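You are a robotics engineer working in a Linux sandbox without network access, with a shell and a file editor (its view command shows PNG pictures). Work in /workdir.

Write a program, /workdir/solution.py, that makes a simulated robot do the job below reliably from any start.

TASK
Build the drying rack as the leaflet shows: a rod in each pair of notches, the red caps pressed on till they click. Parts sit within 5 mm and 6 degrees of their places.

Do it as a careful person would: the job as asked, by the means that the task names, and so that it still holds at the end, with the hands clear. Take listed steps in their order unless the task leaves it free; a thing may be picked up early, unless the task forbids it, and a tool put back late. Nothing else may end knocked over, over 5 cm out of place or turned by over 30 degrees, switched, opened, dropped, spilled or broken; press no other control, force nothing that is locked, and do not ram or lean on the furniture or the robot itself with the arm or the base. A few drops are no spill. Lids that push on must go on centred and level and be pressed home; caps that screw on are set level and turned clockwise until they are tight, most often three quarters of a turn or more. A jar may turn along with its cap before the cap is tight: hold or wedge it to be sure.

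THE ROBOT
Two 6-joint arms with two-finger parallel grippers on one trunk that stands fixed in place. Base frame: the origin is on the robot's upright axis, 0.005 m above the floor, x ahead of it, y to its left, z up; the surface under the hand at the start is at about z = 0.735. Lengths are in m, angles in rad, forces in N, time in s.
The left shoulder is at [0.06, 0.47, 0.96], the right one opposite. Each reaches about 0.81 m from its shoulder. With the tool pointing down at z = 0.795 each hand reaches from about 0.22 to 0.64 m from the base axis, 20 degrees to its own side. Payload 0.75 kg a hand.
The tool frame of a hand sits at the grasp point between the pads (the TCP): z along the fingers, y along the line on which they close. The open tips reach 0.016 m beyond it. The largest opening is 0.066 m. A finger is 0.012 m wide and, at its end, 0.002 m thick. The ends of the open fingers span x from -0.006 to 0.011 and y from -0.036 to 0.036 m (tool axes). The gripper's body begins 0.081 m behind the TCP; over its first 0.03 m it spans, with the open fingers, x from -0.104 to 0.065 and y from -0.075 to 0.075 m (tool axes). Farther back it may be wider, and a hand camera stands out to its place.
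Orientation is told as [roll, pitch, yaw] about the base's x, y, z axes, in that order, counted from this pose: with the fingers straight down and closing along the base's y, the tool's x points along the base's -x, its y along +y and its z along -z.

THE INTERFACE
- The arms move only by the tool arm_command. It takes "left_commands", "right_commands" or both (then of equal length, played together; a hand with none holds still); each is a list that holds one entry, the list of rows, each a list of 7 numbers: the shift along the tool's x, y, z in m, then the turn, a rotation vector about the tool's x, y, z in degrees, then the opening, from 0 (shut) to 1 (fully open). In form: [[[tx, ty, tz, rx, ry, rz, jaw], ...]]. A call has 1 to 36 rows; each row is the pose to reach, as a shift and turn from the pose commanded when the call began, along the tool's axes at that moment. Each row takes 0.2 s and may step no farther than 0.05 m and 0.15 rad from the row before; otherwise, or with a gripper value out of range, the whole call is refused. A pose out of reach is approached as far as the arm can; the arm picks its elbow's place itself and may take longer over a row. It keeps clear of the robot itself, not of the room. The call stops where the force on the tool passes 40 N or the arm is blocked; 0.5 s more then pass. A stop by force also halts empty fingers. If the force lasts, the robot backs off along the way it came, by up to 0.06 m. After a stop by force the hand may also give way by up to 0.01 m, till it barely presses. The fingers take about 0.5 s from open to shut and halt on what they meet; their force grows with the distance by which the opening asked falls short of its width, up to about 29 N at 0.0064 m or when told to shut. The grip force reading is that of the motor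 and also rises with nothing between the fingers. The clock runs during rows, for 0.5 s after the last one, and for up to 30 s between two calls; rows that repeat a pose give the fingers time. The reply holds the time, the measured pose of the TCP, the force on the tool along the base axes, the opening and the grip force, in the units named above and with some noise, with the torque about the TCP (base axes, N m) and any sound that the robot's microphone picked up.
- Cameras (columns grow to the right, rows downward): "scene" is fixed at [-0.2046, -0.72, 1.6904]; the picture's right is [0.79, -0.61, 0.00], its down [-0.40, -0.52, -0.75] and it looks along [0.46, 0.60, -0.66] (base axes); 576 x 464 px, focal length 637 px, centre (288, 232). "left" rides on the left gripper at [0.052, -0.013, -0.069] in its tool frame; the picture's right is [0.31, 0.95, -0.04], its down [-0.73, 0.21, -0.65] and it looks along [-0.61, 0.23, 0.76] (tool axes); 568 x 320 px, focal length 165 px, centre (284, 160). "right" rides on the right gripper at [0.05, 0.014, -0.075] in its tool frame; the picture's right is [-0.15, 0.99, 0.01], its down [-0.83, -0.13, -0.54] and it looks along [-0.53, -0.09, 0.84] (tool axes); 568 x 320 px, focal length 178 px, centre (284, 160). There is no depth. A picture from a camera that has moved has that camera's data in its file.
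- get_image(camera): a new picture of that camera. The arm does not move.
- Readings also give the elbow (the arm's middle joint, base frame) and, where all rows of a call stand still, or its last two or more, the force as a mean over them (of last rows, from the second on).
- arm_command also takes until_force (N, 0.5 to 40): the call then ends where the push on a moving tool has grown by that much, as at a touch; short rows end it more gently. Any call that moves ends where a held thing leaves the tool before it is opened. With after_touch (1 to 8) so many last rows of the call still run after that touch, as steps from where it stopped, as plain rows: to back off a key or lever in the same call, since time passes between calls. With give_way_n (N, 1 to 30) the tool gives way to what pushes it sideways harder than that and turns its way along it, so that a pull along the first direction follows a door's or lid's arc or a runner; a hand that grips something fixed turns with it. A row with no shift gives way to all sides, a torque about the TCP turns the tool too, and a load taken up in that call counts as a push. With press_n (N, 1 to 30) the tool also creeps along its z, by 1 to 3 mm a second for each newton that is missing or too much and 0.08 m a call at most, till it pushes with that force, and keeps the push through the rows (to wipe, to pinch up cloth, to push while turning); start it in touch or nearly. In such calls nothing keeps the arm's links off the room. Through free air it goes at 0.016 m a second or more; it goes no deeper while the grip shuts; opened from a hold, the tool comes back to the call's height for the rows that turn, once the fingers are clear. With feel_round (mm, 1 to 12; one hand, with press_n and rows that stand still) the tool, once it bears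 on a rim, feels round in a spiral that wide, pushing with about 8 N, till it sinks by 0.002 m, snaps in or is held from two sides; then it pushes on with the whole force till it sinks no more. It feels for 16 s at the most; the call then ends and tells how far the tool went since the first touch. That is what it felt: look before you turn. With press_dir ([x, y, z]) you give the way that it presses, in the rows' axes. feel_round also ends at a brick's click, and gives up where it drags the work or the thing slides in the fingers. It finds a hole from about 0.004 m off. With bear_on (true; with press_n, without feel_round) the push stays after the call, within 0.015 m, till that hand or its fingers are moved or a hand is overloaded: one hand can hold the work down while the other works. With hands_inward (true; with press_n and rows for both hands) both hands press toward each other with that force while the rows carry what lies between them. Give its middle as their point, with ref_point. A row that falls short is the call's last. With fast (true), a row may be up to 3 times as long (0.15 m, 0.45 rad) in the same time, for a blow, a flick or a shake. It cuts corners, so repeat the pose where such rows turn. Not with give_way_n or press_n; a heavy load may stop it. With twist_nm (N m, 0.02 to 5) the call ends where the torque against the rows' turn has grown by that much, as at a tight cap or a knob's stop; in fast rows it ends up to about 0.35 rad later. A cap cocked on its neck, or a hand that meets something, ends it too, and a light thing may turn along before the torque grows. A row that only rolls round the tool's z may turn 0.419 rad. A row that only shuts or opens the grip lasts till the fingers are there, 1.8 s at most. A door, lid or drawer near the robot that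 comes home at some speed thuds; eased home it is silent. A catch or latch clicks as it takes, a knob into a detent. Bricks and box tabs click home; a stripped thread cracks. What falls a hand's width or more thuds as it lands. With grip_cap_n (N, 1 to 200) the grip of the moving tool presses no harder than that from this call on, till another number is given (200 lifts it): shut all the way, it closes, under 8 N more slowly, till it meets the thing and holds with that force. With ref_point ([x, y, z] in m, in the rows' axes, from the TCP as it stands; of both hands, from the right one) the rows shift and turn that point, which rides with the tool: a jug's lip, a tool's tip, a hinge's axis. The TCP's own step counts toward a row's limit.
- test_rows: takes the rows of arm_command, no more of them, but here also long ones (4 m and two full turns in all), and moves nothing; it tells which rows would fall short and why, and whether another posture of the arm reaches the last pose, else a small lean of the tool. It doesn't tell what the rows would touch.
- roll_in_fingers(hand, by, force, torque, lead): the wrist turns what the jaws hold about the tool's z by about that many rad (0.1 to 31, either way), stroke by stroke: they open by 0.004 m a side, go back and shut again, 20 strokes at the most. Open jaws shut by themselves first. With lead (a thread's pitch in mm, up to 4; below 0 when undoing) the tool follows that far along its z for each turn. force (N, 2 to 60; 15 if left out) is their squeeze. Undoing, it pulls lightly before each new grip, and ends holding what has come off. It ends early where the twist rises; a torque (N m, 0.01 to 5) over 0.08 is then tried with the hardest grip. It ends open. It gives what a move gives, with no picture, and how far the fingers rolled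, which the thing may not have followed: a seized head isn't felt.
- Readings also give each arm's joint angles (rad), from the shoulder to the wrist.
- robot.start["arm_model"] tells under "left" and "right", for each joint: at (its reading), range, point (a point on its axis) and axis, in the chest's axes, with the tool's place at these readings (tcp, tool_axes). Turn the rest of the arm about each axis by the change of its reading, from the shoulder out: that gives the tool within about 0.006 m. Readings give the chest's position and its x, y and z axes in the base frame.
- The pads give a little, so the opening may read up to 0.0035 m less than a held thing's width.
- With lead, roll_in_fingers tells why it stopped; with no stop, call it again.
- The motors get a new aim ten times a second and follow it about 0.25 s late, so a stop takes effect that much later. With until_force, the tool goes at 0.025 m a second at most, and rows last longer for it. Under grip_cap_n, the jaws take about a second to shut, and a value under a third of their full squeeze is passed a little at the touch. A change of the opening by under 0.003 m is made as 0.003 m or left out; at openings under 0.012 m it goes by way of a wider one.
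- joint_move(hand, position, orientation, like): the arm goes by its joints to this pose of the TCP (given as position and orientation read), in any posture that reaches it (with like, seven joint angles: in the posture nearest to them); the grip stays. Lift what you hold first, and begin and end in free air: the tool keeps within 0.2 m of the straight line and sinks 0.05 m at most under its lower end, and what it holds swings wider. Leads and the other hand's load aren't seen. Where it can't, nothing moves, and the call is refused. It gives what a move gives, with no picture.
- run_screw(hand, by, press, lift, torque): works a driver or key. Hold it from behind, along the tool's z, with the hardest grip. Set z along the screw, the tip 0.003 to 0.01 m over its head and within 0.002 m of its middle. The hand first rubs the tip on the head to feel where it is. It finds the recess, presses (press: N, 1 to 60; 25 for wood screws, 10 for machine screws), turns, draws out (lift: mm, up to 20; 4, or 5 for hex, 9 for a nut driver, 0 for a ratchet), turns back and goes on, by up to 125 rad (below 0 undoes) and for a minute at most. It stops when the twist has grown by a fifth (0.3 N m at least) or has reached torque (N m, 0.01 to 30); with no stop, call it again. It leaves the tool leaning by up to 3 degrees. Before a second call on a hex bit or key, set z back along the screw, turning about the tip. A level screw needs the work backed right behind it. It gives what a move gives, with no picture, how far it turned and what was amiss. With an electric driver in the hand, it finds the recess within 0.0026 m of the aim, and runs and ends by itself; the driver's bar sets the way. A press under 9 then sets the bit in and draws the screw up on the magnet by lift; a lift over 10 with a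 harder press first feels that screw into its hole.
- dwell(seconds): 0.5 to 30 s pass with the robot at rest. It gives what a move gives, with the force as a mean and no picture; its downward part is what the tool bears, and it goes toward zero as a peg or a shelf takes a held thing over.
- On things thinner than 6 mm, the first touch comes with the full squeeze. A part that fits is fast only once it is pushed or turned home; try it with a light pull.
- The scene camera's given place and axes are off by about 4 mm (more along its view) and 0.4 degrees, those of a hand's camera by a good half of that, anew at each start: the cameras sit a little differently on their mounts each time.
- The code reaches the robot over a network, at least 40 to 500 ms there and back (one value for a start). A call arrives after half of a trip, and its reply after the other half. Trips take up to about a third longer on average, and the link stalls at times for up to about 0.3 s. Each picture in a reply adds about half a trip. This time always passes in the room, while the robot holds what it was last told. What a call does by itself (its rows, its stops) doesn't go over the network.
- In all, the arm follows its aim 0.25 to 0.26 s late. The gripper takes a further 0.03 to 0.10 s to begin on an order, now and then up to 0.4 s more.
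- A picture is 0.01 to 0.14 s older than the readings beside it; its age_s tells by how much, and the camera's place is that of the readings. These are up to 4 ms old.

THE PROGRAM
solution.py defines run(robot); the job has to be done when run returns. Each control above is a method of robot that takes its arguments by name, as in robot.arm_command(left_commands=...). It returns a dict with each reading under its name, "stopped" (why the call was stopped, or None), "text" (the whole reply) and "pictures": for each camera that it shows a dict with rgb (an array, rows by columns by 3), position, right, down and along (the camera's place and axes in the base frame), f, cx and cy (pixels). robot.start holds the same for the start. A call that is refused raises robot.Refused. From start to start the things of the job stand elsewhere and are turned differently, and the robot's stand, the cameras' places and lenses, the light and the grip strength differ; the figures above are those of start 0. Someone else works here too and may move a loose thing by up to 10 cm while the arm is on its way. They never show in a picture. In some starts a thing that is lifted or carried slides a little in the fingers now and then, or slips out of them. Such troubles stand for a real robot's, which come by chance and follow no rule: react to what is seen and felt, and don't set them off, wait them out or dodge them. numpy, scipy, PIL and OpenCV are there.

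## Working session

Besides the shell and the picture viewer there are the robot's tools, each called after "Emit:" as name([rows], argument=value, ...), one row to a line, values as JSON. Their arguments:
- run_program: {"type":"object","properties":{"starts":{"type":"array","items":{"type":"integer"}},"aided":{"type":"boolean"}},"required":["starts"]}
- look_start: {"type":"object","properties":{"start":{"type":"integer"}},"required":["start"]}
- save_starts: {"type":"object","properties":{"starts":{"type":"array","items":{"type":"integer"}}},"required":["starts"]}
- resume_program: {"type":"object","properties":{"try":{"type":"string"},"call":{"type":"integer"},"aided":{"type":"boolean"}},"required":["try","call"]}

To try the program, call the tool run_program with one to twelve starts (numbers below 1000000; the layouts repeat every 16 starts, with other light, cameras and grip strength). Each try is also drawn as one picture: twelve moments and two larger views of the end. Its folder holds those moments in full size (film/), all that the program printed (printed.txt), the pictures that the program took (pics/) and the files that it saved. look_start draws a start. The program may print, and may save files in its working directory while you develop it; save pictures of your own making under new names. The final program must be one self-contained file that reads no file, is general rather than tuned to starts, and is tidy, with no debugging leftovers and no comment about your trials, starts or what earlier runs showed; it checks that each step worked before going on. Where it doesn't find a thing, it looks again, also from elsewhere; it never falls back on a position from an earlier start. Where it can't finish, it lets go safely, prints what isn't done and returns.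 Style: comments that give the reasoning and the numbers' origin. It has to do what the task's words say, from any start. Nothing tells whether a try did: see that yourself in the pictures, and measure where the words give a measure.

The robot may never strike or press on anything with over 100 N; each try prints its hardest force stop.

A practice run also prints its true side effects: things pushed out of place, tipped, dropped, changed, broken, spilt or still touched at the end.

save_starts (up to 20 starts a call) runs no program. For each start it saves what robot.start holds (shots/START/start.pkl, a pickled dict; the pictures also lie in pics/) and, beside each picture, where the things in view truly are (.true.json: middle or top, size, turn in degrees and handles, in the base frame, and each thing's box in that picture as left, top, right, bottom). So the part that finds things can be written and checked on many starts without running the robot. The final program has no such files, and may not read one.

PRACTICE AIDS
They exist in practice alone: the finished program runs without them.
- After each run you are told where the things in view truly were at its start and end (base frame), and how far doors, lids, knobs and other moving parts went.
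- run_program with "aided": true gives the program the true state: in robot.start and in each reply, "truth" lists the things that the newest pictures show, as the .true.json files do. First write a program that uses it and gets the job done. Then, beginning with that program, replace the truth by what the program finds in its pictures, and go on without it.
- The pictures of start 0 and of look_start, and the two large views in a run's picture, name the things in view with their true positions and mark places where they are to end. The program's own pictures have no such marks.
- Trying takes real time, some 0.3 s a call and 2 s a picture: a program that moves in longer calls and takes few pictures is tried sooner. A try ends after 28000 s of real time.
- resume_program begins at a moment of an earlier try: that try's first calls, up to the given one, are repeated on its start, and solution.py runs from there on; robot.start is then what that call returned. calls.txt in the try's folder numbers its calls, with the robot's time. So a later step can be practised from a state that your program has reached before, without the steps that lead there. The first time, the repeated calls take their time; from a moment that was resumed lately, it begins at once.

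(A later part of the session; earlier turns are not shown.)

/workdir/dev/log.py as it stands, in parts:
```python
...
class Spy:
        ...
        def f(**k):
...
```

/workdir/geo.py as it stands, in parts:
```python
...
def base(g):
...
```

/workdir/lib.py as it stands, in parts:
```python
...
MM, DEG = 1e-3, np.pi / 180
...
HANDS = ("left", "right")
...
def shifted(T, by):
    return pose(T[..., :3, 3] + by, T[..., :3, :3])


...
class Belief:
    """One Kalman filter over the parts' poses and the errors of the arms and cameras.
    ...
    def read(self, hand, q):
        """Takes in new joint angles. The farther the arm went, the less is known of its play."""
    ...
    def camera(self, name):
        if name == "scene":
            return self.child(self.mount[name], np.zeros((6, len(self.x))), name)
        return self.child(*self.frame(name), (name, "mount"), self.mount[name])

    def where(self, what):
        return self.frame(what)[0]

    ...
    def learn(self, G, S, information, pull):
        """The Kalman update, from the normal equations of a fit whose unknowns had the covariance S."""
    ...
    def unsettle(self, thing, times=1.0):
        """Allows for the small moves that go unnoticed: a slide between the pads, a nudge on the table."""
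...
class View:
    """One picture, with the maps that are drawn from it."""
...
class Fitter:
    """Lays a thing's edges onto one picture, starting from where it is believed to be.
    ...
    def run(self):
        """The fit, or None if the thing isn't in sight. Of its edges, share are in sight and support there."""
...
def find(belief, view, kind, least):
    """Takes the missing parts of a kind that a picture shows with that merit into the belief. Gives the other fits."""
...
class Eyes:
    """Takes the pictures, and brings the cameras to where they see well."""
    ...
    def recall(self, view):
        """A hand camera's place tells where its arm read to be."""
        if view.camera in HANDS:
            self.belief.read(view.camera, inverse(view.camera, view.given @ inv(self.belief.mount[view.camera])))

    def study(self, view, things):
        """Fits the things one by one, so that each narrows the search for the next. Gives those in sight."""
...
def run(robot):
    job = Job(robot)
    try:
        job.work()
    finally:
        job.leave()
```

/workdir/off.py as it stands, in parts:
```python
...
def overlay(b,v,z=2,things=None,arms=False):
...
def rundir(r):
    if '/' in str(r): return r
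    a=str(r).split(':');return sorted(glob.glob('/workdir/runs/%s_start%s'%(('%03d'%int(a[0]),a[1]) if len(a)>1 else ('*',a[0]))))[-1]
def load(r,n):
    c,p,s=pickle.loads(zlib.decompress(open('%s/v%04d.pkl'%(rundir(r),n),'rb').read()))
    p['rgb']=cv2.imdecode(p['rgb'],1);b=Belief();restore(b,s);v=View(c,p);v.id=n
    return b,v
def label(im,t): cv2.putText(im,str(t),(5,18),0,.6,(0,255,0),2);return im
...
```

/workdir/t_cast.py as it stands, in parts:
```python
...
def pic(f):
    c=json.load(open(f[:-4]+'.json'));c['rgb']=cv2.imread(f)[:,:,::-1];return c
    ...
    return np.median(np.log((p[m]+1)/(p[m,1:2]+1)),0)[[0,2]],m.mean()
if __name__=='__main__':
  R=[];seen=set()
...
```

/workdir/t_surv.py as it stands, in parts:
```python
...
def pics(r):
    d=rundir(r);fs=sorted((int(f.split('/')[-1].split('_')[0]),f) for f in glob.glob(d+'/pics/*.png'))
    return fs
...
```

View /workdir/tmp/a.png

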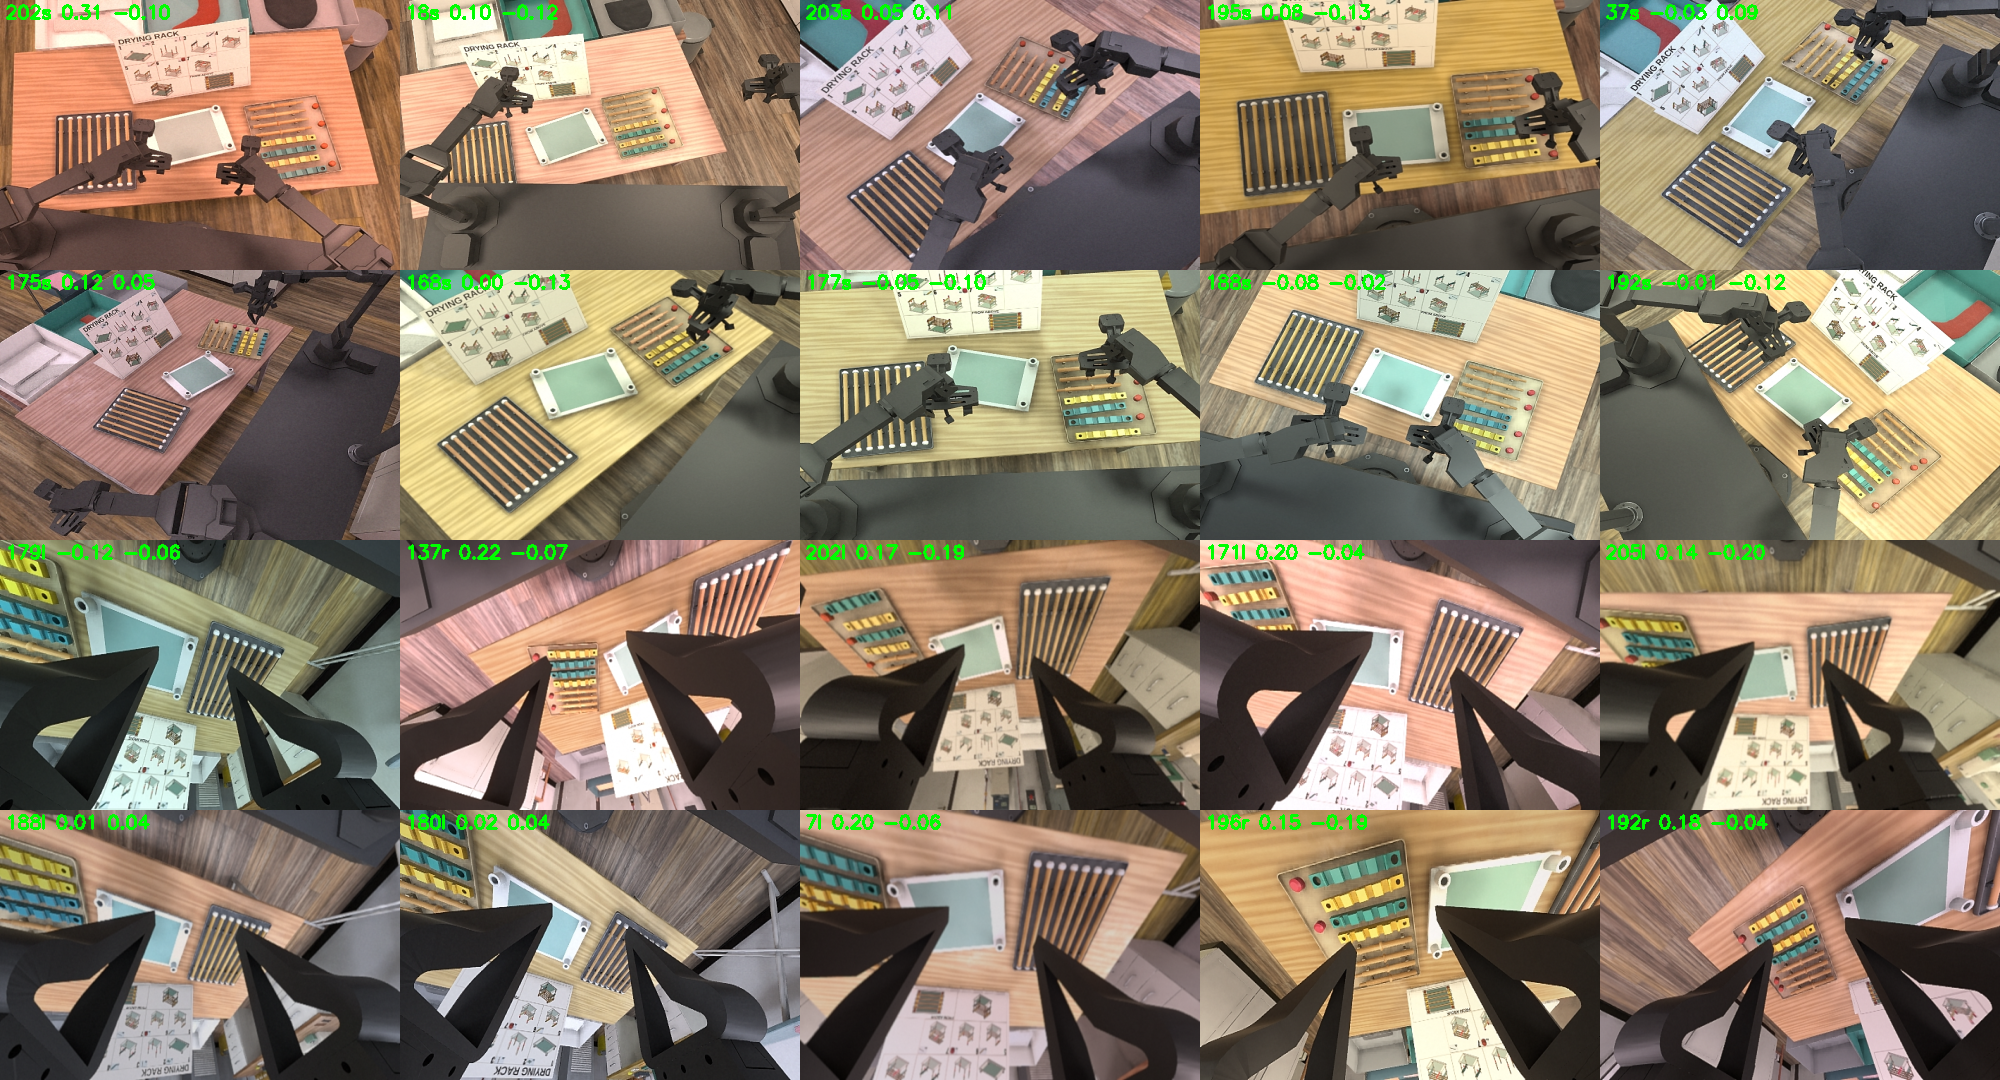

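```bash
cd /workdir && cat > t_cal2.py <<'E'
from t_cast import *
import copy
def setup(d,bad):
    fs=sorted((int(f.split('/')[-1].split('_')[0]),f.split('_')[-1][:-4],f) for f in glob.glob(d+'/pics/*.png'))
    sc=[i for i,f in enumerate(fs) if f[1]=='scene'];V=[View(c,pic(f)) for _,c,f in fs[sc[2]:sc[3]+1]]
    b,_=load(d,1);b.x*=0;b.P=np.diag(b.prior**2);b.base.parent=None;b.opening={h:.066 for h in HANDS}
    e=Eyes.__new__(Eyes);e.belief=b;find(b,V[0],'base',1)
    if not b.base.parent: v=V.pop(1);e.recall(v);find(b,v,'base',1)
    elif bad:   # a wrong first fit: along the scene camera's view
        k=b.slot['table'].start;b.x+=b.P[k]/b.P[k,k]*.035;b.P-=np.outer(b.P[k],b.P[k])/b.P[k,k]*.9
        b.base.local=shifted(b.base.local,np.array([0,.01,0]))
    now=dict(b.reading)
    for v in V[1:-1]:
        e.recall(v);e.study(v,[b.base]);b.read(v.camera,now[v.camera])
    return b,e,V,now
def one(b,e,V,now,pull):
    start=b.x/np.where(b.prior,b.prior,np.inf)**2
    for h in HANDS: start[b.slot[h,'play']]=0
    b.P=np.diag(b.prior**2);b.unsettle(b.base,4);S={}
    for v in V:
        e.recall(v);S[v]=sum(f.support for f in e.study(v,[b.base]).values())
        for h in HANDS: b.read(h,now[h])
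    if pull: b.x=b.x-b.P@start
    return S
def rep(b,S):
    m=b.prior>0
    return 'l%.2f r%.2f min%.2f chi%3.0f z%.1f k%.3f mz%.0f,%.0f'%(*[np.mean([s for v,s in S.items() if v.camera==h]) for h in HANDS],min(S.values()),np.sum((b.x[m]/b.prior[m])**2),b.table*1000,b.scale,b['left','mount'][2]/MM,b['right','mount'][2]/MM)
if __name__=='__main__':
  for d in sys.argv[2:]:
    d=rundir(d);b,e,V,now=setup(d,int(sys.argv[1]));t=time.time()
    S=one(b,e,V,now,0);o=d[-12:]+' '+rep(b,S)
    for i in range(3):
        S=one(b,e,sorted(V,key=lambda v:-S[v]),now,1)
        if i!=1:o+=' | '+rep(b,S)
    print(o,'%.0fs'%(time.time()-t),flush=True)
E
ls -d runs/*/v0001.pkl | wc -l; for d in runs/*/v0001.pkl; do [ -d $(dirname $d)/pics ] && echo -n "$(dirname $d) "; done; export OMP_NUM_THREADS=1; python t_cal2.py 0 33:202 33:203 33:205 33:206 30:188;  python t_cal2.py 1 33:202 33:203 33:205 33:206 30:188
```

```text
69
runs/030_start188 runs/033_start202 runs/033_start203 runs/033_start205 runs/033_start206 033_start202 l0.71 r0.49 min0.45 chi 61 z721.8 k0.993 mz-5,6 | l0.71 r0.54 min0.43 chi 62 z722.0 k0.989 mz-5,5 | l0.71 r0.57 min0.39 chi 68 z723.1 k0.988 mz-6,4 3s
033_start203 l0.87 r0.78 min0.64 chi 31 z744.9 k0.941 mz6,-2 | l0.87 r0.78 min0.64 chi 26 z744.7 k0.943 mz5,-3 | l0.86 r0.78 min0.64 chi 26 z744.7 k0.943 mz5,-3 2s
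033_start205 l0.71 r0.86 min0.59 chi 13 z745.3 k0.977 mz-1,-1 | l0.71 r0.86 min0.60 chi 12 z745.3 k0.978 mz-1,-1 | l0.71 r0.86 min0.61 chi 12 z745.1 k0.979 mz-1,-1 2s
033_start206 l0.78 r0.80 min0.68 chi 23 z740.7 k1.045 mz1,3 | l0.78 r0.81 min0.68 chi 20 z741.0 k1.045 mz1,3 | l0.78 r0.81 min0.69 chi 20 z741.4 k1.045 mz1,3 2s
030_start188 l0.81 r0.83 min0.74 chi 30 z741.7 k0.999 mz1,-1 | l0.81 r0.83 min0.73 chi 27 z741.2 k1.000 mz1,-1 | l0.81 r0.83 min0.73 chi 26 z741.2 k1.000 mz1,-1 2s
033_start202 l0.71 r0.49 min0.45 chi 61 z721.8 k0.993 mz-5,6 | l0.71 r0.54 min0.43 chi 62 z722.0 k0.989 mz-5,5 | l0.71 r0.57 min0.39 chi 68 z723.1 k0.988 mz-6,4 4s
033_start203 l0.87 r0.78 min0.64 chi 55 z757.1 k0.941 mz6,-2 | l0.85 r0.78 min0.64 chi 27 z744.0 k0.944 mz6,-3 | l0.87 r0.78 min0.64 chi 26 z744.6 k0.943 mz5,-3 2s
033_start205 l0.71 r0.86 min0.60 chi 40 z758.0 k0.974 mz-0,-1 | l0.71 r0.86 min0.59 chi 12 z745.2 k0.978 mz-1,-1 | l0.71 r0.86 min0.60 chi 12 z745.2 k0.978 mz-1,-1 3s
033_start206 l0.78 r0.80 min0.68 chi 52 z755.0 k1.042 mz1,3 | l0.78 r0.80 min0.68 chi 19 z741.0 k1.046 mz1,3 | l0.78 r0.81 min0.68 chi 20 z741.2 k1.045 mz1,3 2s
030_start188 l0.81 r0.83 min0.74 chi 66 z756.3 k0.995 mz1,-0 | l0.81 r0.83 min0.74 chi 27 z741.3 k1.000 mz1,-0 | l0.81 r0.83 min0.73 chi 26 z741.2 k1.000 mz1,-1 2s
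```

```bash
cd /workdir && cat runs/033_start202/pics/000_right.json; echo; cat > t_lens.py <<'E'
from t_cal2 import *
for d in sys.argv[1:]:
    d=rundir(d);b,e,V,now=setup(d,0);S=one(b,e,V,now,0);S=one(b,e,V,now,1);print(d)
    for v in V[1:-1]:
        e.recall(v);f0=v.f;o=[]
        for k in (.94,.97,1,1.03,1.06):
            v.f=f0*k;b.P=np.diag(b.prior**2);b.unsettle(b.base,4)
            o.append([Fitter(b,v,b.base).run().support for _ in range(5)])
        v.f=f0;b.read(v.camera,now[v.camera]);print(v.camera[0],np.max(o,1),np.sort(o[2]))
E
OMP_NUM_THREADS=1 python t_lens.py 33:202 33:203
```

```text
{"position": [0.2723, -0.1118, 1.0723], "right": [0.2649, 0.9629, 0.0513], "down": [0.8031, -0.2498, 0.541], "along": [0.5338, -0.1021, -0.8394], "f": 174.2, "cx": 284.0, "cy": 160.0, "age_s": 0.021}
/workdir/runs/033_start202
l [0.63 0.7  0.73 0.72 0.69] [0.72 0.73 0.73 0.73 0.73]
l [0.69 0.64 0.61 0.63 0.59] [0.6  0.6  0.61 0.61 0.61]
l [0.47 0.59 0.75 0.59 0.46] [0.74 0.74 0.75 0.75 0.75]
l [0.57 0.67 0.71 0.59 0.56] [0.7  0.7  0.7  0.71 0.71]
l [0.57 0.62 0.68 0.65 0.55] [0.67 0.67 0.67 0.68 0.68]
l [0.59 0.7  0.79 0.7  0.57] [0.79 0.79 0.79 0.79 0.79]
r [0.65 0.72 0.67 0.61 0.55] [0.67 0.67 0.67 0.67 0.67]
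r [0.58 0.53 0.57 0.58 0.56] [0.52 0.54 0.54 0.55 0.57]
r [0.67 0.63 0.6  0.64 0.63] [0.57 0.59 0.59 0.6  0.6 ]
r [0.6  0.63 0.61 0.58 0.53] [0.59 0.59 0.59 0.6  0.61]
r [0.63 0.7  0.68 0.63 0.55] [0.66 0.67 0.67 0.67 0.68]
r [0.63 0.59 0.53 0.49 0.5 ] [0.49 0.5  0.5  0.5  0.53]
/workdir/runs/033_start203
l [0.62 0.71 0.8  0.76 0.69] [0.79 0.79 0.79 0.79 0.8 ]
l [0.76 0.87 0.89 0.8  0.68] [0.88 0.88 0.88 0.88 0.89]
l [0.84 0.91 0.94 0.88 0.82] [0.93 0.94 0.94 0.94 0.94]
l [0.73 0.82 0.84 0.82 0.74] [0.84 0.84 0.84 0.84 0.84]
l [0.94 0.96 0.97 0.97 0.95] [0.97 0.97 0.97 0.97 0.97]
l [0.71 0.8  0.84 0.8  0.71] [0.84 0.84 0.84 0.84 0.84]
r [0.71 0.74 0.72 0.68 0.68] [0.72 0.72 0.72 0.72 0.72]
r [0.79 0.86 0.89 0.88 0.84] [0.89 0.89 0.89 0.89 0.89]
r [0.71 0.81 0.87 0.75 0.66] [0.87 0.87 0.87 0.87 0.87]
r [0.69 0.75 0.77 0.74 0.65] [0.77 0.77 0.77 0.77 0.77]
r [0.74 0.8  0.81 0.76 0.73] [0.8  0.8  0.81 0.81 0.81]
r [0.68 0.7  0.64 0.67 0.64] [0.63 0.64 0.64 0.64 0.64]
```

```bash
cd /workdir && cat > t_lens2.py <<'E'
from t_cal2 import *
P0=View.project
def proj(self,p):
    n=p[..., :2] / np.maximum(p[..., 2:], 1e-6);k,k1=LENS if self.camera==CAM else (1,0)
    r2=np.minimum((n**2).sum(-1,keepdims=True),5)
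    return n*k*(1+k1*r2)*self.f+self.centre
View.project=proj
d=rundir(sys.argv[1]);CAM='right';play=Belief.PLAY.copy()
for k,k1,pl in((1,0,1),(.98,0,1),(.96,0,1),(.94,0,1),(1,-.01,1),(1,-.025,1),(1,.015,1),(1,0,3),(1,0,8)):
    LENS=k,k1;Belief.PLAY=play*pl
    b,e,V,now=setup(d,0)
    for h in HANDS: b.prior[b.slot[h,'play']]=Belief.PLAY
    S=one(b,e,V,now,1)
    for i in range(3): S=one(b,e,sorted(V,key=lambda v:-S[v]),now,1)
    print(k,k1,pl,rep(b,S),np.array([S[v] for v in V if v.camera=='right']),flush=True)
LENS=1,0;Belief.PLAY=play
b,e,V,now=setup(d,0);S=one(b,e,V,now,1);x0=b.x.copy();L=b.base.local.copy();T=[]
for v in V[7:13]:
    b.x=x0.copy();b.base.local=L;e.recall(v);b.P=np.diag(b.prior**2);b.P[0,0]=1e-6;b.unsettle(b.base,4)
    f=max((Fitter(b,v,b.base).run() for _ in range(8)),key=lambda f:f.support);b.learn(*f.update)
    print(b.reading['right'],'%.2f'%f.support)
    T.append(cv2.resize(label(overlay(b,v,2,[b.base]),'%.2f'%f.support),(1000,563),interpolation=cv2.INTER_NEAREST))
cv2.imwrite('tmp/a.png',np.vstack([np.hstack(T[i:i+2]) for i in (0,4)]))
E
OMP_NUM_THREADS=1 python t_lens2.py 33:202
```

```text
1 0 1 l0.70 r0.56 min0.36 chi 64 z723.1 k0.989 mz-6,5 [0.59 0.36 0.59 0.59 0.68 0.54]
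0.98 0 1 l0.70 r0.60 min0.36 chi 70 z723.7 k0.988 mz-6,6 [0.72 0.36 0.62 0.61 0.71 0.56]
0.96 0 1 l0.71 r0.61 min0.52 chi 60 z720.3 k0.994 mz-7,7 [0.7  0.52 0.56 0.63 0.66 0.61]
0.94 0 1 l0.69 r0.58 min0.42 chi 70 z722.6 k0.990 mz-5,7 [0.65 0.58 0.42 0.55 0.62 0.63]
1 -0.01 1 l0.70 r0.55 min0.38 chi 80 z723.7 k0.988 mz-6,7 [0.64 0.38 0.58 0.57 0.66 0.48]
1 -0.025 1 l0.70 r0.50 min0.38 chi 74 z722.5 k0.991 mz-7,8 [0.47 0.38 0.58 0.58 0.46 0.51]
1 0.015 1 l0.70 r0.62 min0.50 chi 53 z727.7 k0.985 mz-5,0 [0.7  0.55 0.66 0.62 0.67 0.5 ]
1 0 3 l0.71 r0.60 min0.52 chi 41 z726.3 k0.988 mz-6,3 [0.67 0.52 0.59 0.6  0.68 0.55]
1 0 8 l0.71 r0.62 min0.52 chi 16 z729.1 k0.989 mz-4,1 [0.67 0.56 0.65 0.62 0.68 0.52]
[0.4  1.07 0.99 1.38 1.1  2.12] 0.67
[ 1.22  0.84  1.35 -1.34  0.81  2.16] 0.57
[ 0.91  0.6   1.81 -2.13  0.4   2.35] 0.68
[ 0.92  0.49  1.88 -1.47  0.28  0.41] 0.61
[ 0.81  0.62  1.37 -0.06  0.65 -1.37] 0.69
[ 0.39  1.08  0.82  0.96  1.3  -2.01] 0.54
```

View /workdir/tmp/a.png

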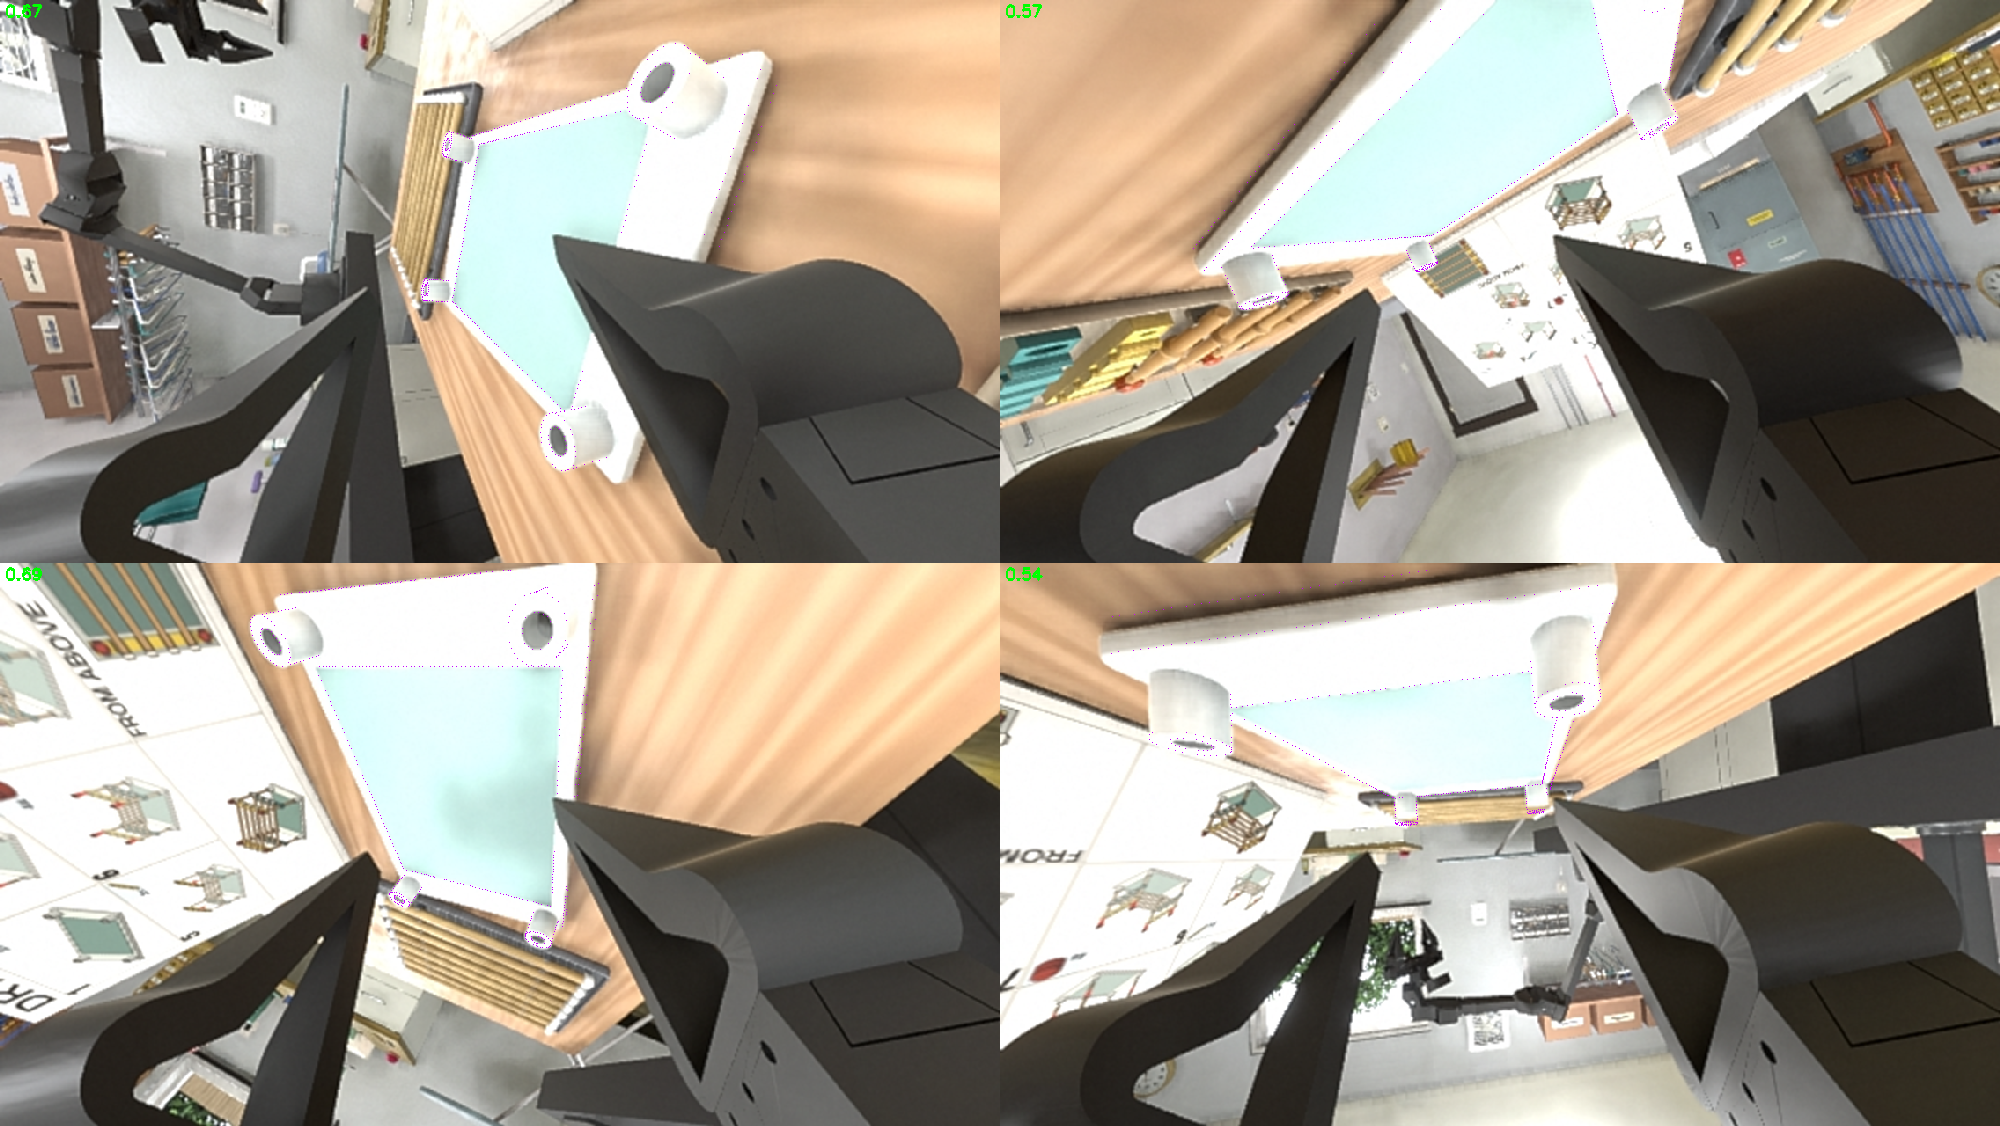

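```bash
cd /workdir && ls && wc -l src/*.py && cat ed.py && cat build.py
```

```text
build.py
col.py
dev
e1.py
ed.py
ends.py
exp1.py
exp2.py
exp3.py
exp4.py
exp5.py
explib.py
fake.py
fit1.py
fit2.py
fit3.py
fit4.py
fit5.py
geo.py
grip.py
lg
lib.py
mont.py
off.py
ov.py
pics
runs
sheet.py
shots
show.py
solution.py
src
src_old
st.py
start0
t1.py
t_188.py
t_188b.py
t_188c.py
t_188d.py
t_202.py
t_base.py
t_block.py
t_cal.py
t_cal2.py
t_cap.py
t_cap2.py
t_cast.py
t_close.py
t_drift.py
t_find.py
t_find2.py
t_find3.py
t_find4.py
t_flip.py
t_hue.py
t_joint.py
t_lens.py
t_lens2.py
t_moved.py
t_near.py
t_over.py
t_plan.py
t_reach.py
t_red.py
t_rest.py
t_rim.py
t_rim2.py
t_route.py
t_servo.py
t_shape.py
t_sight.py
t_slide.py
t_stat.py
t_stiff.py
t_surv.py
t_teeth.py
t_took.py
t_top.py
t_tr.py
t_tr2.py
tmp
tr.py
zoom.py
zv.py
    94 src/a_math.py
   135 src/b_arm.py
   168 src/c_parts.py
   244 src/d_belief.py
   336 src/e_vision.py
   265 src/f_motion.py
   240 src/g_looking.py
    75 src/h_seats.py
   249 src/i_plan.py
   245 src/j_hands.py
   204 src/k_job.py
  2255 total
"""from ed import *: sub(file, old, new) / cut(file, start, end, new)"""
import glob
def path(f): return f if '.' in f else glob.glob('/workdir/src/%s_*.py'%f)[0]
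def sub(f,a,b):
    s=open(path(f)).read();assert s.count(a)==1,(f,s.count(a),a);open(path(f),'w').write(s.replace(a,b))
def cut(f,a,e,b):
    s=open(path(f)).read();assert s.count(a)==1,(f,s.count(a),a);i=s.index(a);j=s.index(e,i+1) if e else len(s)
    open(path(f),'w').write(s[:i]+b+s[j:])
"""build.py            -> final file
build.py dev [STOP=n] [MAXSET=n] [resume=RUN:START:CALL] [extra.py]"""
import sys,glob,base64,zlib
def source(dev,last='y'):
    fs=sorted(glob.glob('/workdir/src/[a-%s]_*.py'%last))
    s=''.join(open(f).read() for f in fs)
    for d in dev:
        if d.startswith('resume='):
            r,st,c=d[7:].split(':');f=glob.glob('/workdir/runs/%03d_start%s*/c%05d.pkl'%(int(r),st,int(c)))[0]
            s+='\nRESUME=%r\n'%base64.b64encode(zlib.compress(open(f,'rb').read()))
        elif '=' in d: s+='\n'+d+'\n'
        else: s+='\n\n'+open('/workdir/'+('dev/log.py' if d=='dev' else d)).read()
    return s
if __name__=='__main__':
    s=source(sys.argv[1:],'z');compile(s,'solution.py','exec')
    open('/workdir/solution.py','w').write(s)
```

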